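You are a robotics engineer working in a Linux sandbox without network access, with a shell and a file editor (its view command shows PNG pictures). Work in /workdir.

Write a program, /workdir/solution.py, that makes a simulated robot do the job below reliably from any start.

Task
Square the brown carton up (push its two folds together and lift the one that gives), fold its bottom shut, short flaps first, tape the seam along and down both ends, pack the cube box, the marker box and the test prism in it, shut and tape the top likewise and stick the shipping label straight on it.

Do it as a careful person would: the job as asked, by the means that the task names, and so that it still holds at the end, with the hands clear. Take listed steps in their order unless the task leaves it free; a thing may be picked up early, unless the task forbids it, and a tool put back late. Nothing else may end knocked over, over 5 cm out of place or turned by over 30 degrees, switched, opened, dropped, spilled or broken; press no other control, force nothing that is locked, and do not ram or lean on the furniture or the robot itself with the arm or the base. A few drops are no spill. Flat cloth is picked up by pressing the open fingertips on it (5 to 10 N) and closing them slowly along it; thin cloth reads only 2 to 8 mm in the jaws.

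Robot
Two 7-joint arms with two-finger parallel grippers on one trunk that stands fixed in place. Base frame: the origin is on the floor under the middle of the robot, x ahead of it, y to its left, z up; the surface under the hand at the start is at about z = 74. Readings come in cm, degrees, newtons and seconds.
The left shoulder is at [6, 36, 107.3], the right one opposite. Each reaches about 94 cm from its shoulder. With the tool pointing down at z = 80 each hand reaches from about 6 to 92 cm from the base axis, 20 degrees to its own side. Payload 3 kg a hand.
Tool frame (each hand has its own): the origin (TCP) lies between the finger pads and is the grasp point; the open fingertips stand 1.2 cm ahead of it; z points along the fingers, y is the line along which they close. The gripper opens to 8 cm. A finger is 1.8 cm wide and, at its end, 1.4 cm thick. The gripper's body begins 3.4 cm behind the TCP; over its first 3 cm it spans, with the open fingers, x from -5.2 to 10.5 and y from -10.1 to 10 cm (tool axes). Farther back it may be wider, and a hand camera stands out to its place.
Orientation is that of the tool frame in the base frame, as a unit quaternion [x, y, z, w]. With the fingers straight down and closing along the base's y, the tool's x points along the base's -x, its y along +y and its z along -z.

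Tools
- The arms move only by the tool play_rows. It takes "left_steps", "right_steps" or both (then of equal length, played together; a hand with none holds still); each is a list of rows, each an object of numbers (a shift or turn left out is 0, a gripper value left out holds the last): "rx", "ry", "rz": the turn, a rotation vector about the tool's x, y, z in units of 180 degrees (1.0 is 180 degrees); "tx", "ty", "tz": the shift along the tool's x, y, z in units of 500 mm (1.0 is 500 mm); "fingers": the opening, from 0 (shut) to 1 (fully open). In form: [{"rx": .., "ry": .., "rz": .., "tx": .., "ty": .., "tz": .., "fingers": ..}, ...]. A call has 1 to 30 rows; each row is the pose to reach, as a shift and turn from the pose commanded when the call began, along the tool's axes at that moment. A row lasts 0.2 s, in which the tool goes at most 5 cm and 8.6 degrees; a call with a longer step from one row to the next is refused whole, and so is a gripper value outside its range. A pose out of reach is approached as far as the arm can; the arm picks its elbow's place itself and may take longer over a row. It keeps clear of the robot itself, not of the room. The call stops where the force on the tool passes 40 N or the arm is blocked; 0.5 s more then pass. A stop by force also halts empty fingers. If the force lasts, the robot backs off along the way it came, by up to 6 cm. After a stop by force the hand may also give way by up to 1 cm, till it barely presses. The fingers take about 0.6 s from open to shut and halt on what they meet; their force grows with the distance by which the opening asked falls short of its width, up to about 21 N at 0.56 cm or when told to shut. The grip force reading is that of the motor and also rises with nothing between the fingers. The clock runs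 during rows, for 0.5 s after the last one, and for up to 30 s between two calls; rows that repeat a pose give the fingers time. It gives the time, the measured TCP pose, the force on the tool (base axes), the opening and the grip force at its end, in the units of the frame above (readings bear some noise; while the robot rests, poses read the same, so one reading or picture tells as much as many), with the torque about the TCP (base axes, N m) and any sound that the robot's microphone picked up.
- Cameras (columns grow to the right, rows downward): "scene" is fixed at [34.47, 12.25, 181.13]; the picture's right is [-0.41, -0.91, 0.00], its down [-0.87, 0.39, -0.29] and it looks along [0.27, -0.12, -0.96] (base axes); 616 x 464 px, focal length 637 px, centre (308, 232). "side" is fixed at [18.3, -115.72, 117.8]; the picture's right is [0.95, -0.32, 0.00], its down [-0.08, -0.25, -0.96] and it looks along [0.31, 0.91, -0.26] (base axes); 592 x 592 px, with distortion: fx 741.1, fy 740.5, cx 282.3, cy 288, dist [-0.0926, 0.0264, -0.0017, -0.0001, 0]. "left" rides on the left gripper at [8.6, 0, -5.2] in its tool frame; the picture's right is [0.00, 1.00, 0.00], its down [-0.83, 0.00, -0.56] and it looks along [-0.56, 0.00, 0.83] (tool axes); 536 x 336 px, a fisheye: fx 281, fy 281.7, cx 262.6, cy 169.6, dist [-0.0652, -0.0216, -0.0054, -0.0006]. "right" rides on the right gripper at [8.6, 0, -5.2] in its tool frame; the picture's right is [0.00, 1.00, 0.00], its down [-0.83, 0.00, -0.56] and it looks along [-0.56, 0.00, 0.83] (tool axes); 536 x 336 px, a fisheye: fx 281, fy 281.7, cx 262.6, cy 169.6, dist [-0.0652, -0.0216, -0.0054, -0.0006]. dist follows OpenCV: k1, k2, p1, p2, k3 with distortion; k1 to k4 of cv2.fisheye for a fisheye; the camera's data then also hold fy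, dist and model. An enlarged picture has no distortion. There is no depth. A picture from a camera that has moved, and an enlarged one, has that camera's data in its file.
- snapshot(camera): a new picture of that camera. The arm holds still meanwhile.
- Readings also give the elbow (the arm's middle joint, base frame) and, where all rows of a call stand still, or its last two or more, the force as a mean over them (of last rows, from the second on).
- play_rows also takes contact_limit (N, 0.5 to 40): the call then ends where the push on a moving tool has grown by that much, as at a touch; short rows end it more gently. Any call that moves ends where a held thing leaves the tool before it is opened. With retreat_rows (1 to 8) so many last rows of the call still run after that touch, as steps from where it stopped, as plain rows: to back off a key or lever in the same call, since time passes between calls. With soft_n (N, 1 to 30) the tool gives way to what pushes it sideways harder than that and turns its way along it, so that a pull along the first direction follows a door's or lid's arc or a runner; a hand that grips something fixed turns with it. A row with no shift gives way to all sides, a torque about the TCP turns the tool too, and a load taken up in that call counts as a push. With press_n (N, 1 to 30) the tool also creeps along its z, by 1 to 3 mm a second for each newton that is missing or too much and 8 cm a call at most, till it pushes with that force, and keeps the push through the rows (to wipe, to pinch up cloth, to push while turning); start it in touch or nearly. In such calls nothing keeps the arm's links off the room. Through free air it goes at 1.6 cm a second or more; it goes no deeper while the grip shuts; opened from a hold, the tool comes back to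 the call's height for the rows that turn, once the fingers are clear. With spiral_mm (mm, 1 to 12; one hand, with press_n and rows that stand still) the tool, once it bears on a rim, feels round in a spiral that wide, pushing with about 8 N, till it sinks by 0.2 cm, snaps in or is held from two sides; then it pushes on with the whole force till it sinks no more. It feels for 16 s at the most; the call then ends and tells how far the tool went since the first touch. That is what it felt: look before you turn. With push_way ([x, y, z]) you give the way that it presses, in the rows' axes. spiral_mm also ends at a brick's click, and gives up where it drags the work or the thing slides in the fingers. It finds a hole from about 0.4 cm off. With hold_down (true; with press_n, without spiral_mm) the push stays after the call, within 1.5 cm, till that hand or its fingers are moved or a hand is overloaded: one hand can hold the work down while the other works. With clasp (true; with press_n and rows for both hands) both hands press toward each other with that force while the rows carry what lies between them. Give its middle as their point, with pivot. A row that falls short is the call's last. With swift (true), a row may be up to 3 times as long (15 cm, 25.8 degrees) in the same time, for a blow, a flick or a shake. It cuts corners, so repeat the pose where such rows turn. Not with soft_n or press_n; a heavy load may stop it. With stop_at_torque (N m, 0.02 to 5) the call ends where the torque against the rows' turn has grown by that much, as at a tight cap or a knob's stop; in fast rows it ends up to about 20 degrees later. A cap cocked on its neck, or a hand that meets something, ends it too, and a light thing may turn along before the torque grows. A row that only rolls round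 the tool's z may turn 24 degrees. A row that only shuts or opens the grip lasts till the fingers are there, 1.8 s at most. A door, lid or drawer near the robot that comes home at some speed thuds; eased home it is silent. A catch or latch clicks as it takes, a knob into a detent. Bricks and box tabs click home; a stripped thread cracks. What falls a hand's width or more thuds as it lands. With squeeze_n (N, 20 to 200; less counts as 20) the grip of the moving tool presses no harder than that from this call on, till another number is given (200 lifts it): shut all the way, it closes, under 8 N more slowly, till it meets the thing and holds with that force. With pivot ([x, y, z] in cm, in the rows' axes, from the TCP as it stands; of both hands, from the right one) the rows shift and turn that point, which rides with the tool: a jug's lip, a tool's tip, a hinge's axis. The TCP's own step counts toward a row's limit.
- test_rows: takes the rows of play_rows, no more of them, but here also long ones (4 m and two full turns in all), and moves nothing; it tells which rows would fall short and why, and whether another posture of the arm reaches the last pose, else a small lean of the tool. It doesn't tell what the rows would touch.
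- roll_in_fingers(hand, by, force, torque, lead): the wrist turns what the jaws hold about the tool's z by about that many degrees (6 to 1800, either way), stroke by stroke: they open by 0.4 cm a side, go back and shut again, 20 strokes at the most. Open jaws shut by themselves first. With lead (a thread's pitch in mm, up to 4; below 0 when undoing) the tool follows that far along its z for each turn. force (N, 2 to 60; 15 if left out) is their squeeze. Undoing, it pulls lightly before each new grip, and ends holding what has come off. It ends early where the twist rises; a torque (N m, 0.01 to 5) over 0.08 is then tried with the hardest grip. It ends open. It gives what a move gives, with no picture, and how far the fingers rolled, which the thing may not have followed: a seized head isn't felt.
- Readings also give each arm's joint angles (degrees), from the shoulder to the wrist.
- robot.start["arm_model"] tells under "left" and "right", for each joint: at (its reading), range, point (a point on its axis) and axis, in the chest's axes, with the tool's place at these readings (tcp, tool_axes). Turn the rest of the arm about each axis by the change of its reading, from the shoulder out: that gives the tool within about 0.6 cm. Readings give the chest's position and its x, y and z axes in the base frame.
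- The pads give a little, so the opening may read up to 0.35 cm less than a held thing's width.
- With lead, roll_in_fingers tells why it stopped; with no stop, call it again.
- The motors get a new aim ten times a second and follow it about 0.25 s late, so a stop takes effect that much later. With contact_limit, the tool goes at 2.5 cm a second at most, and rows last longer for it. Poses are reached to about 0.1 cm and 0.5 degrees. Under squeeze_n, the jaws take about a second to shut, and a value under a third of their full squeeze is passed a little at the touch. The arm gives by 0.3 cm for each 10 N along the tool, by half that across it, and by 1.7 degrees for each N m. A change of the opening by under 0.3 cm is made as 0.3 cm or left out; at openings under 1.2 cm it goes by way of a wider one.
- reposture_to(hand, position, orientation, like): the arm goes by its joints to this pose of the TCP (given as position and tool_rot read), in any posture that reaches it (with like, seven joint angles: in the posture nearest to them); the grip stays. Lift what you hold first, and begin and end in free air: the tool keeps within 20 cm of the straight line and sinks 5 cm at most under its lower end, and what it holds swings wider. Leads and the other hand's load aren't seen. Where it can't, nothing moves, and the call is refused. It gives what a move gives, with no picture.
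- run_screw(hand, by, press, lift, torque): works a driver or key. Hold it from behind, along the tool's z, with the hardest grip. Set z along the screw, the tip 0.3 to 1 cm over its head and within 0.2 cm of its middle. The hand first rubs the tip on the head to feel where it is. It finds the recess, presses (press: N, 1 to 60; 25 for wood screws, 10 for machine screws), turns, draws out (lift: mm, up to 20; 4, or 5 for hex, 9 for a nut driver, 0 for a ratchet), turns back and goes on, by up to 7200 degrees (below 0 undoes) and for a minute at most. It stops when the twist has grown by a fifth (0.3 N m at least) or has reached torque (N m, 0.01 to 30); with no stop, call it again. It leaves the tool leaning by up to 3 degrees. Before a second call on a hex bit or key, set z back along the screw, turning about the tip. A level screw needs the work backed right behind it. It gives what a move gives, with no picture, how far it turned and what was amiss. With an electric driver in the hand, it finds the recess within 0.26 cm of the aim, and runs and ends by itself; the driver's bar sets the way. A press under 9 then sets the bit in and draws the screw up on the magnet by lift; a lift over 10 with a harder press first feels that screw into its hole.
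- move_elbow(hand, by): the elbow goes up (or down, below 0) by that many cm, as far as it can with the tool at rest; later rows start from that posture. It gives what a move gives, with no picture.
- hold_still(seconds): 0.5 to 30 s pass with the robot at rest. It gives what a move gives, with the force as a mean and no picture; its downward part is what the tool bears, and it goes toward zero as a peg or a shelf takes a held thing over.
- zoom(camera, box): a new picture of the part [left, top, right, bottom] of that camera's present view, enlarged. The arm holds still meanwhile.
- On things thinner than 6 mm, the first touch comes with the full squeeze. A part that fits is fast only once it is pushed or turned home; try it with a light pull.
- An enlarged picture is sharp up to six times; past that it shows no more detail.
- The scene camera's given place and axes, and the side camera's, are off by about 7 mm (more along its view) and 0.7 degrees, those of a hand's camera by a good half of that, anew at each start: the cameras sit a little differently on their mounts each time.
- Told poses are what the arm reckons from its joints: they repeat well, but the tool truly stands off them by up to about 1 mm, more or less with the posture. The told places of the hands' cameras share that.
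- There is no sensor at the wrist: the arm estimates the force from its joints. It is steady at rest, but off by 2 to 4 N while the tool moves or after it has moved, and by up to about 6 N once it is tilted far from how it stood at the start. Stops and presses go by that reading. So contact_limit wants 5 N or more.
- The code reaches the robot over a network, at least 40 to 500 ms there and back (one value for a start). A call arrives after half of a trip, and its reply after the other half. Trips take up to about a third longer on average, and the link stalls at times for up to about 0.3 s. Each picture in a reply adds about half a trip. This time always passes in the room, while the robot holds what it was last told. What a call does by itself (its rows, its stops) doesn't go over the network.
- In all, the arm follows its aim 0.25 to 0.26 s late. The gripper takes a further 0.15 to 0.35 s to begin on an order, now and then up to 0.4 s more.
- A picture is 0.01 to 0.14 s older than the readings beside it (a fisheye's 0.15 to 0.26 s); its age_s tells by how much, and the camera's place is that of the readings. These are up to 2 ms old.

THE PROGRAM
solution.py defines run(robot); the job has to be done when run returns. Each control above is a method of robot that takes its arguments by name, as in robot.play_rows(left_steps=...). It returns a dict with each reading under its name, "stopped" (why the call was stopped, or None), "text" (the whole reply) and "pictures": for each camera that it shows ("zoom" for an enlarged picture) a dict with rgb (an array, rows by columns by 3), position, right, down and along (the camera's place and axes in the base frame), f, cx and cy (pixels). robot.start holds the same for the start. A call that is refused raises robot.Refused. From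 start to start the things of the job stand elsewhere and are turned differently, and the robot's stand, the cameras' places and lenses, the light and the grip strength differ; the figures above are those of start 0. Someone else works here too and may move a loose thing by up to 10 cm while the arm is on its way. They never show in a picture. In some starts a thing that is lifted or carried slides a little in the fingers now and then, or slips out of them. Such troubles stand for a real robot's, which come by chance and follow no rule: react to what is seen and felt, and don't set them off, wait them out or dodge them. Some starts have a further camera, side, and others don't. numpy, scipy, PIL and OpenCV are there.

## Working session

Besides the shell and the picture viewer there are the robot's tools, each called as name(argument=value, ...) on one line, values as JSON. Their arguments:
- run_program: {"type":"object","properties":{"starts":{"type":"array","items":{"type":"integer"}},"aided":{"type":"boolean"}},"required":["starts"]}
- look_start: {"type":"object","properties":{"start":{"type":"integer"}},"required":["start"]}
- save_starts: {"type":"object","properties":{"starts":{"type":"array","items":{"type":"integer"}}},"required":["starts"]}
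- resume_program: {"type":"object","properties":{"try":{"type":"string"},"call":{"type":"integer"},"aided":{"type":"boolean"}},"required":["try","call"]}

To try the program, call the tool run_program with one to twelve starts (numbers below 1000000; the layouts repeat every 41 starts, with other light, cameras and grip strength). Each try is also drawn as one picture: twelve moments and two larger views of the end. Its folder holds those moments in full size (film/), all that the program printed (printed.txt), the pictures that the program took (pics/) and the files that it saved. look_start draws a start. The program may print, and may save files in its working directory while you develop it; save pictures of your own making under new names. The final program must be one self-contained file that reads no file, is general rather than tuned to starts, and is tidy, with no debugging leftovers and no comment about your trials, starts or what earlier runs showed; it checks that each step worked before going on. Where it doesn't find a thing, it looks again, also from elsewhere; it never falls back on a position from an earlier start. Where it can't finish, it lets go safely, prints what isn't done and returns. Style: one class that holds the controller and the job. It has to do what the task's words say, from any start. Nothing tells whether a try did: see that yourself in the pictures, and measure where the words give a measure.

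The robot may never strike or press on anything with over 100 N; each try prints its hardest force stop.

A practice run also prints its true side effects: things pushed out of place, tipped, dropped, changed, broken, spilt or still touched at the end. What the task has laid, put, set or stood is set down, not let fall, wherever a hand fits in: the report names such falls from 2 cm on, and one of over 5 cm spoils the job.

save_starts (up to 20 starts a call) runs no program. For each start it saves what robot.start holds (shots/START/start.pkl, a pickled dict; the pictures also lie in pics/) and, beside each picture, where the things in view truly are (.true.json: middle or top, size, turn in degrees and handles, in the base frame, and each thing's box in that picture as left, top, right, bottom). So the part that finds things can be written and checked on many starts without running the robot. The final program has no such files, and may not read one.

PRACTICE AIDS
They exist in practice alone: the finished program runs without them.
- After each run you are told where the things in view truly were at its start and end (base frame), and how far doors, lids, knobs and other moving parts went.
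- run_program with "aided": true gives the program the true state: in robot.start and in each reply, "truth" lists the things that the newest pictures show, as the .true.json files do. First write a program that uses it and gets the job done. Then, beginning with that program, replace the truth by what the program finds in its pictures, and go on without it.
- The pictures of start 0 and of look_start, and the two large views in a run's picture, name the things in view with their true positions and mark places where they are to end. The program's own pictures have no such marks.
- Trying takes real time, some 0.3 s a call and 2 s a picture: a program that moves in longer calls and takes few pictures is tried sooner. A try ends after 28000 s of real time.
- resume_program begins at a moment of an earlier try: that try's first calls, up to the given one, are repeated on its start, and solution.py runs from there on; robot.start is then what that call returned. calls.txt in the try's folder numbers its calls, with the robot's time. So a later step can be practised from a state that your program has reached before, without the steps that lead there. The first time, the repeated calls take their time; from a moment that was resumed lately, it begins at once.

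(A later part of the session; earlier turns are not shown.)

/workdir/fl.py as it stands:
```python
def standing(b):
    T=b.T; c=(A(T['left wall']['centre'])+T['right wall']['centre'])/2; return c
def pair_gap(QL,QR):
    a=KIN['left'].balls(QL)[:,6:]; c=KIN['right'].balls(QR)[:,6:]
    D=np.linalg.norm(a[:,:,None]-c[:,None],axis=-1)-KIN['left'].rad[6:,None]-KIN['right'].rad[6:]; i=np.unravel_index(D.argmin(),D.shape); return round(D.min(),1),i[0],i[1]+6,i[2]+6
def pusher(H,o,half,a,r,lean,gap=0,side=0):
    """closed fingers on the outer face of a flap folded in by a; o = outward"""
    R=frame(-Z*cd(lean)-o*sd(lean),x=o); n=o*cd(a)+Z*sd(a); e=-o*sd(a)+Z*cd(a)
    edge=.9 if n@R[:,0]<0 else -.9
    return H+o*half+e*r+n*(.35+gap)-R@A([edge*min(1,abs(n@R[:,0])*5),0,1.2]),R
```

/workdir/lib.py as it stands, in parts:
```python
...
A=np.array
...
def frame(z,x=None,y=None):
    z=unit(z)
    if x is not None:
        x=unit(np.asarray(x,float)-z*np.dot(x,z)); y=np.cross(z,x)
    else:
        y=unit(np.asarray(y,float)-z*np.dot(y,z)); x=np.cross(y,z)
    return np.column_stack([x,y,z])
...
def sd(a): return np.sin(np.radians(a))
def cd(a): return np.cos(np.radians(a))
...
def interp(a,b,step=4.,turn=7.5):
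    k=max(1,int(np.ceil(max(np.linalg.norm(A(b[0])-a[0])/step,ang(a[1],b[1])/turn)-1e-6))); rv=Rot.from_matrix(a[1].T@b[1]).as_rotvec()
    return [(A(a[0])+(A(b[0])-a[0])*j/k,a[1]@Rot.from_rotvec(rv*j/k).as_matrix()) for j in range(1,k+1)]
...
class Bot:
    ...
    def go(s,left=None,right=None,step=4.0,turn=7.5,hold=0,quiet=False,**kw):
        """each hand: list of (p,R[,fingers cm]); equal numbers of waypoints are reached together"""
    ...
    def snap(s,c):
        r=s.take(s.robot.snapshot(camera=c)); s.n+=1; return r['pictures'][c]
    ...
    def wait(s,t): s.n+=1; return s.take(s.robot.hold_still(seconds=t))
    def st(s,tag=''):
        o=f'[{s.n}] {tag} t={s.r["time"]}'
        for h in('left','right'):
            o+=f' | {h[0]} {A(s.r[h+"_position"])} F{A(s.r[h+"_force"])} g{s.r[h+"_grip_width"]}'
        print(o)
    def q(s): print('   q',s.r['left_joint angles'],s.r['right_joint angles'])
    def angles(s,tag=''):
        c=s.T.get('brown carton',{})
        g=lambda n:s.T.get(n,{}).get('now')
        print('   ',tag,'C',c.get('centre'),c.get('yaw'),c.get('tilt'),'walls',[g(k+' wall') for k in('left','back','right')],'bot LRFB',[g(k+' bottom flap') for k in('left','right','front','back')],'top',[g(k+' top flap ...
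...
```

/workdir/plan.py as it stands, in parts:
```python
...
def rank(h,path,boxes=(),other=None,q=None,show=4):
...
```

resume_program(try="023_start0", call=86, aided=true)

```text
start 0: the program ran to its end; ended at 279 s after 31 calls; force stops 0; side effects: none; picture: runs/024_start0/film.png
truly, at the start (base frame, cm): brown carton middle [59.2, -11.2, 74.2], turned -86.0 degrees; cube box middle [45.8, 42.3, 75.5], turned -3.0 degrees; brown carton inside top [54.8, -11.6, 82.3], turned -86.0 degrees; marker box middle [51.3, 20.2, 75.7], turned 110.0 degrees; test prism middle [58.3, 35.9, 75.8], turned 150.0 degrees; shipping label middle [71.8, 23.9, 81.5], turned -61.0 degrees; brown carton left bottom flap middle [50.3, -8.9, 74.8], turned to 0.0 degrees (shut 90.0, open 0.0); brown carton front bottom flap middle [50.1, -11.9, 74.2], turned to 0.0 degrees (shut 90.0, open 0.0); brown carton left wall middle [59.0, -8.2, 74.8], turned to 2.0 degrees (shut 90.0, open 0.0); brown carton back bottom flap middle [51.3, -27.9, 75.1], turned to 0.0 degrees (shut 90.0, open 0.0); brown carton back wall middle [60.4, -27.2, 75.1], turned to 178.0 degrees (shut 90.0, open 0.0); brown carton right bottom flap middle [51.9, -30.8, 74.5], turned to -0.0 degrees (shut 90.0, open 0.0); brown carton right wall middle [60.7, -30.2, 74.5], turned to 2.0 degrees (shut 90.0, open 0.0); brown carton left top flap middle [67.7, -7.6, 74.8], turned to 0.0 degrees (shut 90.0, open 0.0); brown carton front top flap middle [68.3, -10.5, 74.2], turned to 0.0 degrees (shut 90.0, open 0.0); brown carton back top flap middle [69.5, -26.5, 75.1], turned to 0.0 degrees (shut 90.0, open 0.0)
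truly, at the end (base frame, cm): brown carton middle [54.9, 3.0, 87.1], turned 178.0 degrees; cube box middle [45.8, 42.3, 75.5], turned -3.0 degrees; brown carton inside top [54.5, -5.2, 91.6], turned 178.0 degrees; marker box middle [51.3, 20.5, 75.7], turned 110.0 degrees; test prism middle [58.3, 35.9, 75.8], turned 150.0 degrees; shipping label middle [71.8, 23.9, 81.5], turned -61.0 degrees; brown carton left bottom flap middle [61.6, -5.4, 93.1], turned to 72.3 degrees (shut 90.0, open 0.0); brown carton front bottom flap middle [55.0, 6.0, 95.0], turned to -47.4 degrees (shut 90.0, open 0.0); brown carton right bottom flap middle [46.8, -5.0, 93.4], turned to 66.4 degrees (shut 90.0, open 0.0); brown carton back bottom flap middle [53.6, -16.3, 95.0], turned to -47.0 degrees (shut 90.0, open 0.0); brown carton left wall middle [65.5, -5.6, 87.1], turned to 88.2 degrees (shut 90.0, open 0.0); brown carton back wall middle [53.7, -13.4, 87.1], turned to 91.8 degrees (shut 90.0, open 0.0); brown carton right wall middle [43.1, -4.8, 87.1], turned to 88.2 degrees (shut 90.0, open 0.0); brown carton front top flap middle [54.9, 2.9, 78.0], turned to 0.4 degrees (shut 90.0, open 0.0); brown carton left top flap middle [65.5, -5.6, 78.4], turned to -0.0 degrees (shut 90.0, open 0.0); brown carton back top flap middle [53.7, -13.3, 78.0], turned to 1.1 degrees (shut 90.0, open 0.0)
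truly, parts that move: brown carton left bottom flap turns from 90 (shut) to 0 (open) degrees: 0 at the start, 0 to 120.4 on the way, 72.3 at the end; brown carton front bottom flap turns from 90 (shut) to 0 (open) degrees: 0 at the start, -90.4 to 0.2 on the way, -47.4 at the end; brown carton left wall turns from 90 (shut) to 0 (open) degrees: 2 at the start, 2 to 88.2 on the way, 88.2 at the end; brown carton back bottom flap turns from 90 (shut) to 0 (open) degrees: 0 at the start, -89.7 to 0 on the way, -47 at the end; brown carton back wall turns from 90 (shut) to 0 (open) degrees: 178 at the start, 91.8 to 178 on the way, 91.8 at the end; brown carton right bottom flap turns from 90 (shut) to 0 (open) degrees: -0 at the start, -0 to 122.3 on the way, 66.4 at the end; brown carton right wall turns from 90 (shut) to 0 (open) degrees: 2 at the start, 2 to 88.2 on the way, 88.2 at the end; brown carton left top flap turns from 90 (shut) to 0 (open) degrees: 0 at the start, 0 to 0 on the way, -0 at the end
.21  -3.12 100.4 ] F[-2.  -0.5 10.9] g0.0
     C [54.7, 3.3, 87.1] 180.0 90 walls [86.6, 93.4, 86.6] bot LRFB [-0.0, 21.9, -47.6, -47.1] top [-0.0, -0.0, 2.8, -1.0]
[9] 46 t=229.0 | l [ 50.    27.98 109.99] F[0.2 1.  1.3] g0.0 | r [48.03 -3.14 98.65] F[ 0.2 -0.4  6.7] g0.0
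     C [54.7, 3.4, 87.1] 180.0 90 walls [86.6, 93.4, 86.6] bot LRFB [-0.0, 46.2, -47.6, -47.1] top [-0.0, -0.0, 3.9, -1.0]
[11] 90 t=233.0 | l [ 50.    27.98 109.99] F[0.1 1.1 0.7] g0.0 | r [50.29 -3.17 93.32] F[ 0.8 -0.5  3.6] g0.0
     C [54.6, 3.4, 87.1] 179.0 90 walls [87.6, 92.4, 87.6] bot LRFB [-0.0, 89.0, -47.6, -47.1] top [-0.0, -0.0, 2.3, -0.5]
[13] 110 t=235.5 | l [ 49.99  27.98 109.99] F[0.  1.1 0.7] g0.0 | r [50.   -3.11 91.37] F[ 0.5 -1.2  5.1] g0.0
     C [54.6, 3.4, 87.1] 179.0 90 walls [87.6, 92.4, 87.6] bot LRFB [-0.0, 108.2, -47.5, -47.1] top [-0.0, -0.0, 2.3, -0.5]
[15] 125 t=237.8 | l [ 49.99  27.98 109.99] F[0.  1.  0.8] g0.0 | r [49.44 -3.13 90.04] F[-0.5 -0.8  5.9] g0.0
     C [54.6, 3.4, 87.1] 179.0 90 walls [87.7, 92.3, 87.7] bot LRFB [-0.0, 122.3, -47.5, -47.1] top [-0.0, -0.0, 1.8, 0.0]
    released C [54.6, 3.4, 87.1] 179.0 90 walls [87.6, 92.4, 87.6] bot LRFB [-0.0, 66.5, -47.5, -47.0] top [-0.0, -0.0, 1.4, 0.1]
[19] above t=246.1 | l [ 50.    27.98 109.99] F[0.2 0.7 0.9] g0.0 | r [ 66.16  -3.11 101.88] F[-0.4  0.9  1.9] g0.0
[20] on edge t=248.4 | l [ 49.97  27.98 110.  ] F[0.2 0.7 0.9] g0.0 | r [ 66.19  -3.04 101.08] F[-0.2 -0.8 12.7] g0.0
[21] 10 t=250.3 | l [ 49.98  27.98 110.  ] F[0.3 0.8 1. ] g0.0 | r [ 64.92  -3.05 100.86] F[2.  0.6 9.7] g0.0
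[22] 22 t=252.4 | l [ 49.98  27.98 110.  ] F[0.8 0.6 1.1] g0.0 | r [ 63.34  -3.05 100.46] F[ 0.6  1.5 10.4] g0.0
     C [54.6, 3.2, 87.1] 179.0 90 walls [87.6, 92.4, 87.6] bot LRFB [20.5, 66.4, -47.5, -47.0] top [-0.0, -0.0, 0.3, 1.2]
[24] 46 t=254.9 | l [ 49.98  27.99 109.99] F[0.9 0.8 0.9] g0.0 | r [60.48 -2.98 98.73] F[-0.7  1.8  7.7] g0.0
[25] 90 t=258.7 | l [ 49.99  27.98 109.99] F[0.8 0.8 0.9] g0.0 | r [58.17 -3.1  93.36] F[0.4 0.2 4.8] g0.0
[26] 110 t=260.8 | l [ 49.99  27.98 109.99] F[0.9 0.5 1.2] g0.0 | r [58.37 -3.04 91.45] F[ 0.4 -0.5  6.2] g0.0
[27] 125 t=262.7 | l [ 49.99  27.98 109.99] F[1.  0.8 1.2] g0.0 | r [58.98 -3.04 90.1 ] F[-1.8  0.8  5. ] g0.0
     C [54.8, 3.0, 87.1] 178.0 90 walls [87.9, 92.1, 87.9] bot LRFB [120.3, 79.4, -47.5, -47.0] top [-0.0, -0.0, 0.3, 1.2]
    released C [54.9, 3.0, 87.1] 178.0 90 walls [88.2, 91.8, 88.2] bot LRFB [72.3, 66.4, -47.4, -47.0] top [-0.0, -0.0, 0.4, 1.1]
```

```bash
cd /workdir
tail -1 runs/024_start0/calls.txt
cat > e11.py <<'EOF'
def longpath(H,s,lean=40):
    o=Y*s; f=lambda a,r,g=0:pusher(H,o,8,a,r,lean,g)
    w=f(-47,11,1.5)
    return [(w[0]+Z*8,w[1]),w,f(-47,6.5,1)],[(a,f(a,np.interp(a,[20,70],[6.5,5]),np.interp(a,[30,90],[-.1,-.3]))) for a in np.r_[np.arange(-45,90,5),90]]
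def run(robot):
    b=Bot(robot); b.snap('side'); c=standing(b); print(c); H=A([c[0],c[1],92.2])
    P={h:longpath(H,s) for h,s in(('left',1),('right',-1))}; Q={}
    for h in P: Q[h]=rank(h,[b.cmd[h]]+P[h][0]+[w for a,w in P[h][1]],q=b.r[h+'_joint angles'],show=1)
    print(pair_gap(Q['left'][-1:],Q['right'][-1:]))
    b.go(left=P['left'][0],right=P['right'][0],step=2.5,hold=3); b.st(); b.q(); a0=-99
    for a1 in(0,10,20,30,50,70,90):
        b.go(**{h:[w for a,w in P[h][1] if a0<a<=a1] for h in P},step=1,hold=3); b.st(a1); a0=a1; b.snap('side'); b.angles()
    b.wait(30); b.st()
    b.go(**{h:[w for a,w in P[h][1] if a>=30][::-1]+[(b.cmd[h][0]+Z*12+Y*s*14,None)] for h,s in(('left',1),('right',-1))},step=1,hold=3); b.snap('side'); b.angles('released')
EOF
./mk plan.py fl.py e11.py
```

```text
117 278.5 s snapshot
```

resume_program(try="024_start0", call=117, aided=true)

```text
start 0: the program ran to its end; ended at 339 s after 20 calls; force stops 0; side effects: none; picture: runs/025_start0/film.png
truly, at the start (base frame, cm): brown carton middle [59.2, -11.2, 74.2], turned -86.0 degrees; cube box middle [45.8, 42.3, 75.5], turned -3.0 degrees; brown carton inside top [54.8, -11.6, 82.3], turned -86.0 degrees; marker box middle [51.3, 20.2, 75.7], turned 110.0 degrees; test prism middle [58.3, 35.9, 75.8], turned 150.0 degrees; shipping label middle [71.8, 23.9, 81.5], turned -61.0 degrees; brown carton left bottom flap middle [50.3, -8.9, 74.8], turned to 0.0 degrees (shut 90.0, open 0.0); brown carton front bottom flap middle [50.1, -11.9, 74.2], turned to 0.0 degrees (shut 90.0, open 0.0); brown carton left wall middle [59.0, -8.2, 74.8], turned to 2.0 degrees (shut 90.0, open 0.0); brown carton back bottom flap middle [51.3, -27.9, 75.1],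 turned to 0.0 degrees (shut 90.0, open 0.0); brown carton back wall middle [60.4, -27.2, 75.1], turned to 178.0 degrees (shut 90.0, open 0.0); brown carton right bottom flap middle [51.9, -30.8, 74.5], turned to -0.0 degrees (shut 90.0, open 0.0); brown carton right wall middle [60.7, -30.2, 74.5], turned to 2.0 degrees (shut 90.0, open 0.0); brown carton left top flap middle [67.7, -7.6, 74.8], turned to 0.0 degrees (shut 90.0, open 0.0); brown carton front top flap middle [68.3, -10.5, 74.2], turned to 0.0 degrees (shut 90.0, open 0.0); brown carton back top flap middle [69.5, -26.5, 75.1], turned to 0.0 degrees (shut 90.0, open 0.0)
truly, at the end (base frame, cm): brown carton middle [61.1, 0.5, 87.1], turned 173.0 degrees; cube box middle [45.8, 42.3, 75.5], turned -3.0 degrees; brown carton inside top [60.0, -7.6, 91.6], turned 173.0 degrees; marker box middle [51.3, 20.5, 75.7], turned 110.0 degrees; test prism middle [58.3, 35.9, 75.8], turned 150.0 degrees; shipping label middle [71.8, 23.9, 81.5], turned -61.0 degrees; brown carton back bottom flap middle [49.0, -13.2, 95.5], turned to -36.7 degrees (shut 90.0, open 0.0); brown carton front bottom flap middle [61.4, 2.9, 95.5], turned to -37.0 degrees (shut 90.0, open 0.0); brown carton right bottom flap middle [45.7, -5.3, 95.2], turned to 34.6 degrees (shut 90.0, open 0.0); brown carton back wall middle [49.3, -10.8, 87.1], turned to 129.8 degrees (shut 90.0, open 0.0); brown carton left bottom flap middle [64.6, -4.9, 95.1], turned to 36.7 degrees (shut 90.0, open 0.0); brown carton right wall middle [44.1, -3.6, 87.1], turned to 50.2 degrees (shut 90.0, open 0.0); brown carton left wall middle [66.2, -6.7, 87.1], turned to 50.2 degrees (shut 90.0, open 0.0); brown carton back top flap middle [49.3, -10.7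, 78.0], turned to 1.3 degrees (shut 90.0, open 0.0); brown carton front top flap middle [61.1, 0.5, 78.0], turned to 0.4 degrees (shut 90.0, open 0.0); brown carton right top flap middle [44.1, -3.6, 78.4], turned to -0.0 degrees (shut 90.0, open 0.0)
truly, parts that move: brown carton left bottom flap turns from 90 (shut) to 0 (open) degrees: 0 at the start, 0 to 120.4 on the way, 36.7 at the end; brown carton front bottom flap turns from 90 (shut) to 0 (open) degrees: 0 at the start, -47.6 to 0 on the way, -37 at the end; brown carton left wall turns from 90 (shut) to 0 (open) degrees: 2 at the start, 2 to 88.2 on the way, 50.2 at the end; brown carton back bottom flap turns from 90 (shut) to 0 (open) degrees: 0 at the start, -47.2 to 0 on the way, -36.7 at the end; brown carton back wall turns from 90 (shut) to 0 (open) degrees: 178 at the start, 91.8 to 178 on the way, 129.8 at the end; brown carton right bottom flap turns from 90 (shut) to 0 (open) degrees: -0 at the start, -0 to 122.3 on the way, 34.6 at the end; brown carton right wall turns from 90 (shut) to 0 (open) degrees: 2 at the start, 2 to 88.2 on the way, 50.2 at the end; brown carton left top flap turns from 90 (shut) to 0 (open) degrees: 0 at the start, 0 to 0 on the way, -0 at the end
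[54.3 -5.2 87.1]
left sc 11.7 marg 40 gap 8.1 err 0.00 sp 6 [-34 -25  40 134  17  66 -94] [  -8   22   45  125   48   24 -100]
right sc 11.9 marg 38 gap 25.2 err 0.00 sp 9 [  1  14  34 108  -9  61 -51] [  -7   12   32  132   59   36 -115]
(np.float64(3.2), np.int64(0), np.int64(23), np.int64(23))
[2]  t=283.4 | l [54.23  9.93 96.02] F[-1.4  0.9 -0.1] g0.0 | r [ 54.24 -20.32  95.91] F[1.5 0.8 1.8] g0.0
   q [-17.8, 8.2, 39.9, 132.9, 56.2, 39.3, -113.2] [-12.4, 3.2, 20.9, 136.2, 54.9, 49.5, -121.7]
[3] 0 t=286.9 | l [54.21  4.59 99.07] F[-0.9  2.4 -1.7] g0.0 | r [ 54.21 -14.97  99.03] F[ 1.1 -0.7  0.3] g0.0
     C [60.1, 3.1, 93.4] 180.0 92 walls [77.5, 102.5, 77.5] bot LRFB [70.1, 65.5, -31.9, -25.7] top [-0.0, -0.0, 0.4, 1.0]
[5] 10 t=288.9 | l [54.39  3.61 99.03] F[ 0.6  7.4 -0.3] g0.0 | r [ 54.28 -14.02  98.95] F[-0.2 -5.3  1.5] g0.0
     C [63.3, 2.1, 93.6] -180.0 91 walls [61.2, 118.8, 61.2] bot LRFB [51.4, 49.4, -31.2, -29.2] top [-0.0, -0.0, 0.4, 1.0]
[7] 20 t=291.0 | l [54.33  2.3  98.77] F[1.1 4.5 0.3] g0.0 | r [ 54.24 -12.75  98.74] F[ 0.6 -1.9  1.1] g0.0
     C [65.5, 0.9, 93.6] -179.0 90 walls [45.7, 134.3, 45.7] bot LRFB [39.3, 38.3, -32.8, -31.6] top [-0.0, -0.0, 0.4, 1.0]
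[9] 30 t=293.1 | l [54.29  1.51 98.08] F[-0.8  3.3  0. ] g0.0 | r [ 54.28 -11.84  98.01] F[ 0.3 -1.3  1.4] g0.0
     C [65.5, 0.0, 92.9] -179.0 90 walls [37.4, 142.6, 37.4] bot LRFB [33.7, 33.4, -31.7, -33.5] top [-0.0, -0.0, 0.4, 1.0]
[11] 50 t=295.5 | l [54.28 -0.57 96.87] F[1.1 3.6 0.2] g0.0 | r [54.29 -9.87 96.84] F[ 1.  -0.9  0.9] g0.0
     C [65.5, -2.1, 91.7] -180.0 91 walls [20.8, 159.1, 20.8] bot LRFB [25.3, 22.8, -32.9, -31.4] top [-0.0, -0.0, 0.4, 1.0]
[13] 70 t=297.9 | l [54.21 -1.72 95.51] F[-0.7  2.9  0.5] g0.0 | r [54.24 -8.64 95.49] F[1.4 0.4 2.6] g0.0
     C [65.4, -3.3, 90.3] -180.0 90 walls [12.0, 167.9, 12.0] bot LRFB [19.5, 16.5, -32.2, -31.8] top [-0.0, -0.0, 0.4, 0.8]
[15] 90 t=300.4 | l [54.24 -2.11 93.76] F[ 0.2  2.2 -0.3] g0.0 | r [54.27 -8.31 93.72] F[1.3 0.5 0.9] g0.0
     C [65.5, -3.7, 88.6] 180.0 90 walls [9.4, 170.5, 9.4] bot LRFB [17.6, 14.5, -32.3, -31.9] top [-0.0, -0.0, 0.4, 0.7]
[17]  t=331.4 | l [54.24 -2.11 93.76] F[ 0.   2.2 -0.3] g0.0 | r [54.27 -8.31 93.72] F[1.4 0.6 0.8] g0.0
    released C [61.1, 0.5, 87.1] 173.0 90 walls [50.2, 129.8, 50.2] bot LRFB [36.7, 34.6, -37.0, -36.7] top [-0.0, -0.0, 0.4, 1.3]
```

```bash
cd /workdir
cat > e12.py <<'EOF'
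def longpose(H,o,a,out=0):
    lean=np.interp(a,[5,45],[0,40]); R=frame(-Z*cd(lean)-o*sd(lean),x=o); n=o*cd(a)+Z*sd(a); e=-o*sd(a)+Z*cd(a); P=H+o*(8+out)+n*.35-n*np.interp(a,[20,90],[0,.25])
    lag=np.interp(a,[-47,-20],[0,.15])
    if a<=0: return P+e*8-Z*(1.5+lag)-R@A([-.9,0,1.2]),R
    if a<=50: return P+e*(6.5-lag)-R@A([-.9,0,1.2]),R
    return P+e*(4.7-lag)-R@A([.9,0,1.2]),R
def run(robot):
    b=Bot(robot); b.snap('side'); c=standing(b); print(c); H=A([c[0],c[1],92.2]); S={'left':Y,'right':-Y}; aa=np.r_[np.arange(-45,90,5),90]
    pre={h:[(longpose(H,o,-47,1.5)[0]+Z*8,longpose(H,o,-47)[1]),longpose(H,o,-47,1.5)] for h,o in S.items()}
    b.go(**pre,step=2.5,hold=3); b.st(); b.q(); a0=-99
    for a1 in(-30,-15,0,10,20,30,50,70,90):
        b.go(**{h:[longpose(H,o,a) for a in aa if a0<a<=a1] for h,o in S.items()},step=1,hold=3); b.st(a1); a0=a1; b.snap('side'); b.angles()
        if abs(b.T['left wall']['now']-90)>15: return
    b.wait(30); b.st()
    b.go(**{h:[longpose(H,o,a) for a in aa[::-1] if a>=35]+[(b.cmd[h][0]+Z*14+o*14,None)] for h,o in S.items()},step=1,hold=3); b.snap('side'); b.angles('released')
EOF
./mk plan.py fl.py e12.py
```

```text
(no output)
```

resume_program(try="024_start0", call=117, aided=true)

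```text
start 0: the program ran to its end; ended at 333 s after 23 calls; force stops 5, the hardest at 58 N; side effects: parcel back bottom is still touched; parcel front bottom is still touched; picture: runs/026_start0/film.png
truly, at the start (base frame, cm): brown carton middle [59.2, -11.2, 74.2], turned -86.0 degrees; cube box middle [45.8, 42.3, 75.5], turned -3.0 degrees; brown carton inside top [54.8, -11.6, 82.3], turned -86.0 degrees; marker box middle [51.3, 20.2, 75.7], turned 110.0 degrees; test prism middle [58.3, 35.9, 75.8], turned 150.0 degrees; shipping label middle [71.8, 23.9, 81.5], turned -61.0 degrees; brown carton left bottom flap middle [50.3, -8.9, 74.8], turned to 0.0 degrees (shut 90.0, open 0.0); brown carton front bottom flap middle [50.1, -11.9, 74.2], turned to 0.0 degrees (shut 90.0, open 0.0); brown carton left wall middle [59.0, -8.2, 74.8], turned to 2.0 degrees (shut 90.0, open 0.0); brown carton back bottom flap middle [51.3, -27.9, 75.1], turned to 0.0 degrees (shut 90.0, open 0.0); brown carton back wall middle [60.4, -27.2, 75.1], turned to 178.0 degrees (shut 90.0, open 0.0); brown carton right bottom flap middle [51.9, -30.8, 74.5], turned to -0.0 degrees (shut 90.0, open 0.0); brown carton right wall middle [60.7, -30.2, 74.5], turned to 2.0 degrees (shut 90.0, open 0.0); brown carton left top flap middle [67.7, -7.6, 74.8], turned to 0.0 degrees (shut 90.0, open 0.0); brown carton front top flap middle [68.3, -10.5, 74.2], turned to 0.0 degrees (shut 90.0, open 0.0); brown carton back top flap middle [69.5, -26.5, 75.1], turned to 0.0 degrees (shut 90.0, open 0.0)
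truly, at the end (base frame, cm): brown carton middle [54.6, 2.8, 87.1], turned 179.0 degrees; cube box middle [45.8, 42.3, 75.5], turned -3.0 degrees; brown carton inside top [54.5, -5.3, 91.6], turned 179.0 degrees; marker box middle [51.3, 20.5, 75.7], turned 110.0 degrees; test prism middle [58.3, 35.9, 75.8], turned 150.0 degrees; shipping label middle [71.8, 23.9, 81.5], turned -61.0 degrees; brown carton back bottom flap middle [54.5, -13.0, 96.3], turned to 7.0 degrees (shut 90.0, open 0.0); brown carton front bottom flap middle [54.6, 2.4, 96.3], turned to 5.5 degrees (shut 90.0, open 0.0); brown carton back wall middle [54.5, -13.5, 87.1], turned to 89.8 degrees (shut 90.0, open 0.0); brown carton left bottom flap middle [61.8, -5.5, 93.1], turned to 72.2 degrees (shut 90.0, open 0.0); brown carton right bottom flap middle [47.1, -5.2, 93.4], turned to 66.6 degrees (shut 90.0, open 0.0); brown carton left wall middle [65.7, -5.5, 87.1], turned to 90.2 degrees (shut 90.0, open 0.0); brown carton right wall middle [43.3, -5.2, 87.1], turned to 90.2 degrees (shut 90.0, open 0.0); brown carton front top flap middle [54.6, 2.8, 78.0], turned to 0.2 degrees (shut 90.0, open 0.0); brown carton back top flap middle [54.5, -13.4, 78.0], turned to 1.8 degrees (shut 90.0, open 0.0); brown carton left top flap middle [65.7, -5.5, 78.4], turned to -0.0 degrees (shut 90.0, open 0.0)
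truly, parts that move: brown carton left bottom flap turns from 90 (shut) to 0 (open) degrees: 0 at the start, 0 to 72.5 on the way, 72.2 at the end; brown carton front bottom flap turns from 90 (shut) to 0 (open) degrees: 0 at the start, -47.4 to 7.4 on the way, 5.5 at the end; brown carton left wall turns from 90 (shut) to 0 (open) degrees: 2 at the start, 2 to 90.2 on the way, 90.2 at the end; brown carton back bottom flap turns from 90 (shut) to 0 (open) degrees: 0 at the start, -47 to 7 on the way, 7 at the end; brown carton back wall turns from 90 (shut) to 0 (open) degrees: 178 at the start, 89.8 to 178 on the way, 89.8 at the end; brown carton right bottom flap turns from 90 (shut) to 0 (open) degrees: -0 at the start, -0 to 66.9 on the way, 66.6 at the end; brown carton right wall turns from 90 (shut) to 0 (open) degrees: 2 at the start, 2 to 90.2 on the way, 90.2 at the end; brown carton left top flap turns from 90 (shut) to 0 (open) degrees: 0 at the start, 0 to 0 on the way, -0 at the end
 top [-0.0, -0.0, 0.2, 0.7]
[9] 10 t=291.6 | l [54.32  3.39 99.67] F[-0.9 12.1  2.2] g0.0 | r [ 54.25 -13.82  99.59] F[-0.3 -8.8  1.9] g0.0
     C [54.6, 3.1, 87.1] 178.0 90 walls [89.6, 90.4, 89.6] bot LRFB [72.5, 66.7, 7.2, 5.5] top [-0.0, -0.0, 0.2, 1.0]
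[11] 20 t=293.6 | l [54.73  3.55 99.33] F[ 1.1 36.6  5.8] g0.0 | r [ 54.49 -13.89  99.38] F[ -1.3 -33.8   4.5] g0.0
     C [54.6, 3.1, 87.1] 178.0 90 walls [89.6, 90.4, 89.6] bot LRFB [72.5, 66.9, 7.4, 6.0] top [-0.0, -0.0, 0.6, 0.6]
   ! 13 stopped in row 2 (left hand): the force on the tool passed its limit at 54 N (the readings are from after the stop); the commanded pose is now the measured one []
[13] 30 t=294.9 | l [55.05  3.8  99.12] F[1.6 4.3 1.2] g0.68 | r [ 54.74 -13.97  99.17] F[ 0.8 -1.2  0.7] g0.0
     C [54.4, 3.1, 87.1] 180.0 90 walls [89.6, 90.4, 89.6] bot LRFB [72.3, 66.8, 7.1, 5.5] top [-0.0, -0.0, 0.6, 0.9]
   ! 15 stopped in row 4 (left hand): the force on the tool passed its limit at 50 N (the readings are from after the stop); the commanded pose is now the measured one []
[15] 50 t=296.6 | l [55.1   3.74 98.79] F[-0.3  4.5  1.2] g0.0 | r [ 54.86 -14.22  98.91] F[ 0.3 -2.9  1.6] g0.0
     C [54.6, 3.0, 87.1] 180.0 90 walls [89.6, 90.4, 89.6] bot LRFB [72.3, 66.8, 7.1, 5.5] top [-0.0, -0.0, 1.1, 1.1]
   ! 17 stopped in row 4 (left hand): the force on the tool passed its limit at 54 N (the readings are from after the stop); the commanded pose is now the measured one []
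[17] 70 t=298.4 | l [55.55  3.89 98.09] F[ 0.6  3.9 -0.9] g0.0 | r [ 55.24 -14.34  98.35] F[ 0.9 -1.6  0.6] g0.0
     C [54.6, 3.0, 87.1] 180.0 90 walls [89.7, 90.3, 89.7] bot LRFB [72.3, 66.6, 6.8, 5.6] top [-0.0, -0.0, 0.9, 1.5]
   ! 19 stopped in row 4 (left hand): the force on the tool passed its limit at 58 N (the readings are from after the stop); the commanded pose is now the measured one []
[19] 90 t=300.0 | l [55.87  3.92 97.43] F[1.7 3.9 0.8] g0.0 | r [ 55.43 -14.49  97.75] F[ 1.2 -3.3  2. ] g0.0
     C [54.6, 2.9, 87.1] 179.0 90 walls [89.9, 90.1, 89.9] bot LRFB [72.3, 66.5, 6.3, 6.1] top [-0.0, -0.0, 0.8, 1.4]
[21]  t=331.1 | l [55.79  3.93 97.4 ] F[0.1 5.8 0.9] g0.0 | r [ 55.37 -14.46  97.79] F[ 0.8 -4.2  2.2] g0.0
   ! 22 stopped in row 4 (left hand): the force on the tool passed its limit at 56 N (the readings are from after the stop); the commanded pose is now the measured one []
    released C [54.6, 2.8, 87.1] 179.0 90 walls [90.2, 89.8, 90.2] bot LRFB [72.2, 66.6, 5.5, 7.0] top [-0.0, -0.0, 0.1, 1.8]
```

```bash
cd /workdir
python - <<'EOF'
s=open('/workdir/e12.py').read().split('def run')[0]
s+='''def over(H,e,R,a,r=5.0):
    rad=sd(a)*e+cd(a)*Z; n=-cd(a)*e+sd(a)*Z
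    return H+r*rad+.35*n+(1.4 if a>=90 else -1.4+2.8*0)*e*(1 if a>=90 else -1)-n*.15+Z*1.2,R
def run(robot):
    b=Bot(robot); b.snap('side'); c=standing(b); print(c); R=frame(-Z,x=-Y)
    for e,steps,t in((X,(110,130,135,140,145),10),(-X,(110,135),30)):
        H=A([c[0],c[1]+2,91.85])-e*11; p0=over(H,e,R,90)[0]
        b.go(right=[(p0+Z*10,R,0),(p0+Z*3.5,R)],step=2,hold=2); a0=85
        for a1 in steps:
            b.go(right=[over(H,e,R,a) for a in np.arange(a0+5,a1+1,5)],step=.8,hold=3); b.st(a1); a0=a1; b.snap('side'); b.angles()
        b.wait(t); b.st()
        b.go(right=[over(H,e,R,a) for a in np.arange(a0,89,-5)]+[(p0+Z*12,R)],step=1.5,hold=3); b.snap('side'); b.angles('released')
    b.wait(20); b.snap('side'); b.angles('later')
'''
open('/workdir/e13.py','w').write(s)
EOF
./mk plan.py fl.py e13.py
```

```text
(no output)
```

resume_program(try="024_start0", call=117, aided=true)

```text
start 0: the program ran to its end; ended at 377 s after 26 calls; force stops 0; side effects: none; picture: runs/027_start0/film.png
truly, at the start (base frame, cm): brown carton middle [59.2, -11.2, 74.2], turned -86.0 degrees; cube box middle [45.8, 42.3, 75.5], turned -3.0 degrees; brown carton inside top [54.8, -11.6, 82.3], turned -86.0 degrees; marker box middle [51.3, 20.2, 75.7], turned 110.0 degrees; test prism middle [58.3, 35.9, 75.8], turned 150.0 degrees; shipping label middle [71.8, 23.9, 81.5], turned -61.0 degrees; brown carton left bottom flap middle [50.3, -8.9, 74.8], turned to 0.0 degrees (shut 90.0, open 0.0); brown carton front bottom flap middle [50.1, -11.9, 74.2], turned to 0.0 degrees (shut 90.0, open 0.0); brown carton left wall middle [59.0, -8.2, 74.8], turned to 2.0 degrees (shut 90.0, open 0.0); brown carton back bottom flap middle [51.3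, -27.9, 75.1], turned to 0.0 degrees (shut 90.0, open 0.0); brown carton back wall middle [60.4, -27.2, 75.1], turned to 178.0 degrees (shut 90.0, open 0.0); brown carton right bottom flap middle [51.9, -30.8, 74.5], turned to -0.0 degrees (shut 90.0, open 0.0); brown carton right wall middle [60.7, -30.2, 74.5], turned to 2.0 degrees (shut 90.0, open 0.0); brown carton left top flap middle [67.7, -7.6, 74.8], turned to 0.0 degrees (shut 90.0, open 0.0); brown carton front top flap middle [68.3, -10.5, 74.2], turned to 0.0 degrees (shut 90.0, open 0.0); brown carton back top flap middle [69.5, -26.5, 75.1], turned to 0.0 degrees (shut 90.0, open 0.0)
truly, at the end (base frame, cm): brown carton middle [54.0, 3.0, 87.1], turned 179.0 degrees; cube box middle [45.8, 42.3, 75.5], turned -3.0 degrees; brown carton inside top [53.8, -5.1, 91.6], turned 179.0 degrees; marker box middle [51.3, 20.5, 75.7], turned 110.0 degrees; test prism middle [58.3, 35.9, 75.8], turned 150.0 degrees; shipping label middle [71.8, 23.9, 81.5], turned -61.0 degrees; brown carton left bottom flap middle [60.6, -5.1, 92.3], turned to 83.4 degrees (shut 90.0, open 0.0); brown carton front bottom flap middle [54.1, 6.0, 95.0], turned to -47.3 degrees (shut 90.0, open 0.0); brown carton back bottom flap middle [52.9, -16.3, 95.0], turned to -46.8 degrees (shut 90.0, open 0.0); brown carton right bottom flap middle [46.3, -5.1, 92.5], turned to 81.1 degrees (shut 90.0, open 0.0); brown carton left wall middle [64.7, -5.4, 87.1], turned to 87.6 degrees (shut 90.0, open 0.0); brown carton back wall middle [53.0, -13.3, 87.1], turned to 92.4 degrees (shut 90.0, open 0.0); brown carton right wall middle [42.3, -4.9, 87.1], turned to 87.6 degrees (shut 90.0, open 0.0); brown carton left top flap middle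 [64.7, -5.4, 78.4], turned to -0.0 degrees (shut 90.0, open 0.0); brown carton front top flap middle [54.0, 3.0, 78.0], turned to 1.0 degrees (shut 90.0, open 0.0); brown carton back top flap middle [53.0, -13.3, 78.0], turned to 0.4 degrees (shut 90.0, open 0.0)
truly, parts that move: brown carton left bottom flap turns from 90 (shut) to 0 (open) degrees: 0 at the start, 0 to 137.5 on the way, 83.4 at the end; brown carton front bottom flap turns from 90 (shut) to 0 (open) degrees: 0 at the start, -47.4 to 0 on the way, -47.3 at the end; brown carton left wall turns from 90 (shut) to 0 (open) degrees: 2 at the start, 2 to 88.2 on the way, 87.6 at the end; brown carton back bottom flap turns from 90 (shut) to 0 (open) degrees: 0 at the start, -47 to 0 on the way, -46.8 at the end; brown carton back wall turns from 90 (shut) to 0 (open) degrees: 178 at the start, 91.8 to 178 on the way, 92.4 at the end; brown carton right bottom flap turns from 90 (shut) to 0 (open) degrees: -0 at the start, -0 to 134.1 on the way, 81.1 at the end; brown carton right wall turns from 90 (shut) to 0 (open) degrees: 2 at the start, 2 to 88.2 on the way, 87.6 at the end; brown carton left top flap turns from 90 (shut) to 0 (open) degrees: 0 at the start, 0 to 0 on the way, -0 at the end
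[54.3 -5.2 87.1]
[3] 110 t=284.8 | l [ 49.98  27.99 109.97] F[ 0.3 -0.3  1.2] g0.0 | r [49.48 -3.16 91.57] F[ 0.2 -0.4  3.9] g0.0
     C [54.0, 3.1, 87.1] 179.0 90 walls [87.9, 92.1, 87.9] bot LRFB [72.2, 106.5, -47.4, -46.9] top [-0.0, -0.0, 0.5, 1.0]
[5] 130 t=287.4 | l [ 49.98  27.98 109.97] F[ 0.3 -0.4  1.4] g0.0 | r [48.71 -3.17 90.07] F[ 0.8 -0.9  5.5] g0.0
     C [53.9, 3.1, 87.1] 179.0 90 walls [87.8, 92.2, 87.8] bot LRFB [79.2, 122.7, -47.4, -46.9] top [-0.0, -0.0, 0.5, 0.9]
[7] 135 t=289.3 | l [ 49.98  27.98 109.97] F[ 0.3 -0.6  1.3] g0.0 | r [48.48 -3.19 89.79] F[ 1.9 -0.4  5.4] g0.0
     C [53.9, 3.1, 87.1] 179.0 90 walls [87.8, 92.2, 87.8] bot LRFB [81.1, 126.0, -47.4, -46.9] top [-0.0, -0.0, 0.5, 0.9]
[9] 140 t=291.1 | l [ 49.98  27.99 109.97] F[ 0.3 -0.3  1.2] g0.0 | r [48.11 -3.23 89.48] F[1.9 1.1 4.9] g0.0
     C [53.7, 3.0, 87.1] 179.0 90 walls [87.8, 92.2, 87.8] bot LRFB [83.3, 129.7, -47.4, -46.9] top [-0.0, -0.0, 0.4, 0.9]
[11] 145 t=293.0 | l [ 49.98  27.98 109.97] F[ 0.2 -0.2  1.2] g0.0 | r [47.81 -3.18 89.16] F[1.8 1.2 5. ] g0.0
     C [53.6, 3.0, 87.1] 179.0 90 walls [87.8, 92.2, 87.8] bot LRFB [85.7, 134.0, -47.4, -46.9] top [-0.0, -0.0, 0.4, 0.9]
[13]  t=304.0 | l [ 49.98  27.98 109.97] F[ 0.  -0.6  1.1] g0.0 | r [47.8  -3.18 89.15] F[1.7 1.1 4.8] g0.0
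    released C [53.6, 3.1, 87.1] 179.0 90 walls [87.6, 92.4, 87.6] bot LRFB [72.3, 81.2, -47.3, -46.9] top [-0.0, -0.0, 0.6, 0.7]
[18] 110 t=316.4 | l [ 49.97  27.98 109.97] F[0.9 1.  0.2] g0.0 | r [59.15 -3.21 91.6 ] F[-0.6 -0.3  4.9] g0.0
     C [53.8, 3.1, 87.1] 179.0 90 walls [87.6, 92.4, 87.6] bot LRFB [110.7, 81.1, -47.3, -46.9] top [-0.0, -0.0, 0.9, 0.6]
[20] 135 t=319.1 | l [ 49.97  27.98 109.97] F[0.7 0.5 0. ] g0.0 | r [60.21 -3.22 89.8 ] F[-1.8 -0.2  5. ] g0.0
     C [53.8, 3.1, 87.1] 179.0 90 walls [87.6, 92.4, 87.6] bot LRFB [137.5, 81.1, -47.3, -46.9] top [-0.0, -0.0, 1.1, 0.4]
[22]  t=350.2 | l [ 49.97  27.98 109.97] F[0.6 0.5 0.2] g0.0 | r [60.18 -3.2  89.77] F[-2.2  0.4  4.5] g0.0
    released C [54.0, 3.0, 87.1] 179.0 90 walls [87.6, 92.4, 87.6] bot LRFB [83.4, 81.1, -47.3, -46.8] top [-0.0, -0.0, 1.0, 0.4]
    later C [54.0, 3.0, 87.1] 179.0 90 walls [87.6, 92.4, 87.6] bot LRFB [83.4, 81.1, -47.3, -46.8] top [-0.0, -0.0, 1.0, 0.4]
```

```bash
cd /workdir
tail -1 runs/027_start0/calls.txt
python - <<'EOF'
s=open('/workdir/e12.py').read().split('def run')[0]
s+='''def over(H,e,R,a,r=4.5):
    rad=sd(a)*e+cd(a)*Z; n=-cd(a)*e+sd(a)*Z
    return (H+r*rad+1.4*e if a>=90 else H+(r+2.8)*rad-1.4*e)+.35*n-Z*.15+Z*1.2,R
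def run(robot):
    b=Bot(robot); R=frame(-Z,x=-Y)
    for e,steps,t in((X,(130,140,150,155),8),(-X,(150,),8)):
        b.snap('side'); c=standing(b); print(c)
        H=A([c[0],c[1]+2,91.85])-e*11; p0=over(H,e,R,70)[0]
        b.go(right=[(p0+Z*10,R,0),(p0+Z*1,R)],step=2,hold=2); a0=65
        for a1 in steps:
            b.go(right=[over(H,e,R,a) for a in np.arange(a0+5,a1+1,5)],step=.8,hold=3); b.st(a1); a0=a1; b.snap('side'); b.angles()
        b.wait(t); b.st()
        b.go(right=[over(H,e,R,a) for a in np.arange(a0,79,-5)]+[(p0+Z*10,R)],step=1.5,hold=3); b.snap('side'); b.angles('released')
    c=standing(b); print(c); H=A([c[0],c[1],92.2]); S={'left':Y,'right':-Y}; aa=np.r_[np.arange(-45,90,5),90]
    pre={h:[(longpose(H,o,-47,1.5)[0]+Z*8,longpose(H,o,-47)[1]),longpose(H,o,-47,1.5)] for h,o in S.items()}
    b.go(**pre,step=2.5,hold=3); a0=-99
    for a1 in(0,20,35,50,70,90):
        r=b.go(**{h:[longpose(H,o,a) for a in aa if a0<a<=a1] for h,o in S.items()},step=1,hold=3); b.st(a1); a0=a1; b.snap('side'); b.angles()
        if abs(b.T['left wall']['now']-90)>15 or r['stopped']: return
    b.wait(10); b.st()
    b.go(**{h:[longpose(H,o,a) for a in aa[::-1] if a>=35]+[(b.cmd[h][0]+Z*14+o*14,None)] for h,o in S.items()},step=1,hold=3); b.snap('side'); b.angles('released')
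'''
open('/workdir/e14.py','w').write(s)
EOF
./mk plan.py fl.py e14.py
```

```text
143 376.4 s snapshot
```

resume_program(try="027_start0", call=143, aided=true)

```text
start 0: the program ran to its end; ended at 469 s after 39 calls; force stops 0; side effects: none; picture: runs/028_start0/film.png
truly, at the start (base frame, cm): brown carton middle [59.2, -11.2, 74.2], turned -86.0 degrees; cube box middle [45.8, 42.3, 75.5], turned -3.0 degrees; brown carton inside top [54.8, -11.6, 82.3], turned -86.0 degrees; marker box middle [51.3, 20.2, 75.7], turned 110.0 degrees; test prism middle [58.3, 35.9, 75.8], turned 150.0 degrees; shipping label middle [71.8, 23.9, 81.5], turned -61.0 degrees; brown carton left bottom flap middle [50.3, -8.9, 74.8], turned to 0.0 degrees (shut 90.0, open 0.0); brown carton front bottom flap middle [50.1, -11.9, 74.2], turned to 0.0 degrees (shut 90.0, open 0.0); brown carton left wall middle [59.0, -8.2, 74.8], turned to 2.0 degrees (shut 90.0, open 0.0); brown carton back bottom flap middle [51.3, -27.9, 75.1], turned to 0.0 degrees (shut 90.0, open 0.0); brown carton back wall middle [60.4, -27.2, 75.1], turned to 178.0 degrees (shut 90.0, open 0.0); brown carton right bottom flap middle [51.9, -30.8, 74.5], turned to -0.0 degrees (shut 90.0, open 0.0); brown carton right wall middle [60.7, -30.2, 74.5], turned to 2.0 degrees (shut 90.0, open 0.0); brown carton left top flap middle [67.7, -7.6, 74.8], turned to 0.0 degrees (shut 90.0, open 0.0); brown carton front top flap middle [68.3, -10.5, 74.2], turned to 0.0 degrees (shut 90.0, open 0.0); brown carton back top flap middle [69.5, -26.5, 75.1], turned to 0.0 degrees (shut 90.0, open 0.0)
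truly, at the end (base frame, cm): brown carton middle [53.7, 3.2, 87.1], turned 179.0 degrees; cube box middle [45.8, 42.3, 75.5], turned -3.0 degrees; brown carton inside top [53.6, -5.0, 91.6], turned 179.0 degrees; marker box middle [51.3, 20.5, 75.7], turned 110.0 degrees; test prism middle [58.3, 35.9, 75.8], turned 150.0 degrees; shipping label middle [71.8, 23.9, 81.5], turned -61.0 degrees; brown carton back bottom flap middle [53.0, -10.0, 94.7], turned to 51.5 degrees (shut 90.0, open 0.0); brown carton front bottom flap middle [53.6, 0.0, 94.7], turned to 51.4 degrees (shut 90.0, open 0.0); brown carton back wall middle [53.0, -13.2, 87.1], turned to 91.7 degrees (shut 90.0, open 0.0); brown carton left bottom flap middle [60.4, -5.0, 91.9], turned to 88.5 degrees (shut 90.0, open 0.0); brown carton right bottom flap middle [46.2, -5.0, 91.8], turned to 90.9 degrees (shut 90.0, open 0.0); brown carton left wall middle [64.5, -5.2, 87.1], turned to 88.3 degrees (shut 90.0, open 0.0); brown carton right wall middle [42.1, -4.8, 87.1], turned to 88.3 degrees (shut 90.0, open 0.0); brown carton back top flap middle [53.0, -13.1, 78.0], turned to 0.7 degrees (shut 90.0, open 0.0); brown carton front top flap middle [53.7, 3.1, 78.0], turned to 1.1 degrees (shut 90.0, open 0.0); brown carton left top flap middle [64.5, -5.2, 78.4], turned to -0.0 degrees (shut 90.0, open 0.0)
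truly, parts that move: brown carton left bottom flap turns from 90 (shut) to 0 (open) degrees: 0 at the start, 0 to 142.4 on the way, 88.5 at the end; brown carton front bottom flap turns from 90 (shut) to 0 (open) degrees: 0 at the start, -47.4 to 88.8 on the way, 51.4 at the end; brown carton left wall turns from 90 (shut) to 0 (open) degrees: 2 at the start, 2 to 88.5 on the way, 88.3 at the end; brown carton back bottom flap turns from 90 (shut) to 0 (open) degrees: 0 at the start, -47 to 88.5 on the way, 51.5 at the end; brown carton back wall turns from 90 (shut) to 0 (open) degrees: 178 at the start, 91.5 to 178 on the way, 91.7 at the end; brown carton right bottom flap turns from 90 (shut) to 0 (open) degrees: -0 at the start, -0 to 149.6 on the way, 90.9 at the end; brown carton right wall turns from 90 (shut) to 0 (open) degrees: 2 at the start, 2 to 88.5 on the way, 88.3 at the end; brown carton left top flap turns from 90 (shut) to 0 (open) degrees: 0 at the start, 0 to 0 on the way, -0 at the end
] g0.0 | r [46.16 -3.14 89.11] F[2.4 0.4 4.3] g0.0
    released C [53.6, 3.1, 87.1] 179.0 90 walls [87.5, 92.5, 87.5] bot LRFB [83.3, 106.7, -47.2, -46.8] top [-0.0, -0.0, 0.9, 0.8]
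[53.2  -5.15 87.1 ]
[17] 150 t=415.1 | l [ 49.97  27.99 109.97] F[-0.3  1.1  2.2] g0.0 | r [60.19 -3.07 89.24] F[-1.2  0.6  4. ] g0.0
     C [53.7, 3.2, 87.1] 179.0 90 walls [87.6, 92.4, 87.6] bot LRFB [142.4, 91.0, -47.2, -46.7] top [-0.0, -0.0, 1.7, 0.1]
[19]  t=424.1 | l [ 49.97  27.99 109.97] F[-0.3  1.2  2.2] g0.0 | r [60.19 -3.07 89.23] F[-1.2  0.6  3.8] g0.0
    released C [53.9, 3.1, 87.1] 179.0 90 walls [87.6, 92.4, 87.6] bot LRFB [86.5, 91.0, -47.2, -46.7] top [-0.0, -0.0, 0.8, 0.8]
[53.45 -5.05 87.1 ]
[24] 0 t=438.4 | l [53.38  4.22 99.79] F[-1.2  2.1  2.8] g0.0 | r [ 53.47 -14.33  99.76] F[ 1.3 -1.7  1.4] g0.0
     C [53.9, 3.1, 87.1] 179.0 90 walls [87.6, 92.4, 87.6] bot LRFB [86.4, 91.0, -0.5, -0.5] top [-0.0, -0.0, 0.5, 0.8]
[26] 20 t=440.9 | l [53.4   2.37 99.31] F[-1.1  2.3  1. ] g0.0 | r [ 53.44 -12.46  99.18] F[0.2 0.3 2.1] g0.0
     C [53.8, 3.2, 87.1] 179.0 90 walls [88.2, 91.8, 88.2] bot LRFB [86.9, 91.0, 19.1, 19.3] top [-0.0, -0.0, 0.6, 0.8]
[28] 35 t=443.0 | l [53.37  1.04 98.25] F[-0.5  3.8  2.3] g0.0 | r [ 53.45 -11.13  98.2 ] F[ 1.4 -1.3  3.4] g0.0
     C [53.8, 3.1, 87.1] 179.0 90 walls [88.5, 91.5, 88.5] bot LRFB [87.5, 90.9, 34.1, 34.6] top [-0.0, -0.0, 0.8, 0.9]
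[30] 50 t=445.3 | l [53.38 -0.23 96.91] F[1.2 2.1 3.7] g0.0 | r [53.44 -9.87 96.9 ] F[ 2.6 -0.2  3.5] g0.0
     C [53.7, 3.2, 87.1] 179.0 90 walls [88.3, 91.7, 88.3] bot LRFB [88.4, 90.9, 49.6, 49.6] top [-0.0, -0.0, 1.1, 0.6]
[32] 70 t=447.7 | l [53.36 -1.12 95.61] F[-0.8  4.3  6.7] g0.0 | r [53.47 -9.02 95.55] F[ 0.4 -2.1  5.6] g0.0
     C [53.7, 3.1, 87.1] 179.0 90 walls [88.3, 91.7, 88.3] bot LRFB [89.0, 90.9, 68.4, 69.3] top [-0.0, -0.0, 0.9, 0.9]
[34] 90 t=450.2 | l [53.37 -1.47 94.03] F[-0.5  3.   7.6] g0.0 | r [53.47 -8.63 94.06] F[ 2.4 -0.2  7.8] g0.0
     C [53.8, 3.2, 87.1] 179.0 90 walls [88.3, 91.7, 88.3] bot LRFB [89.7, 90.9, 88.4, 88.2] top [-0.0, -0.0, 1.1, 0.6]
[36]  t=461.3 | l [53.38 -1.47 93.99] F[0.  3.1 6.8] g0.0 | r [53.46 -8.62 94.03] F[ 2.5 -0.2  7.3] g0.0
   ! 38 stopped in row 7 (left hand): the arm was blocked (forearm on something outside); the commanded pose is now the measured one ['the left forearm leant on something, up to 12 N']
    released C [53.7, 3.2, 87.1] 179.0 90 walls [88.3, 91.7, 88.3] bot LRFB [88.5, 90.9, 51.4, 51.5] top [-0.0, -0.0, 1.1, 0.7]
```

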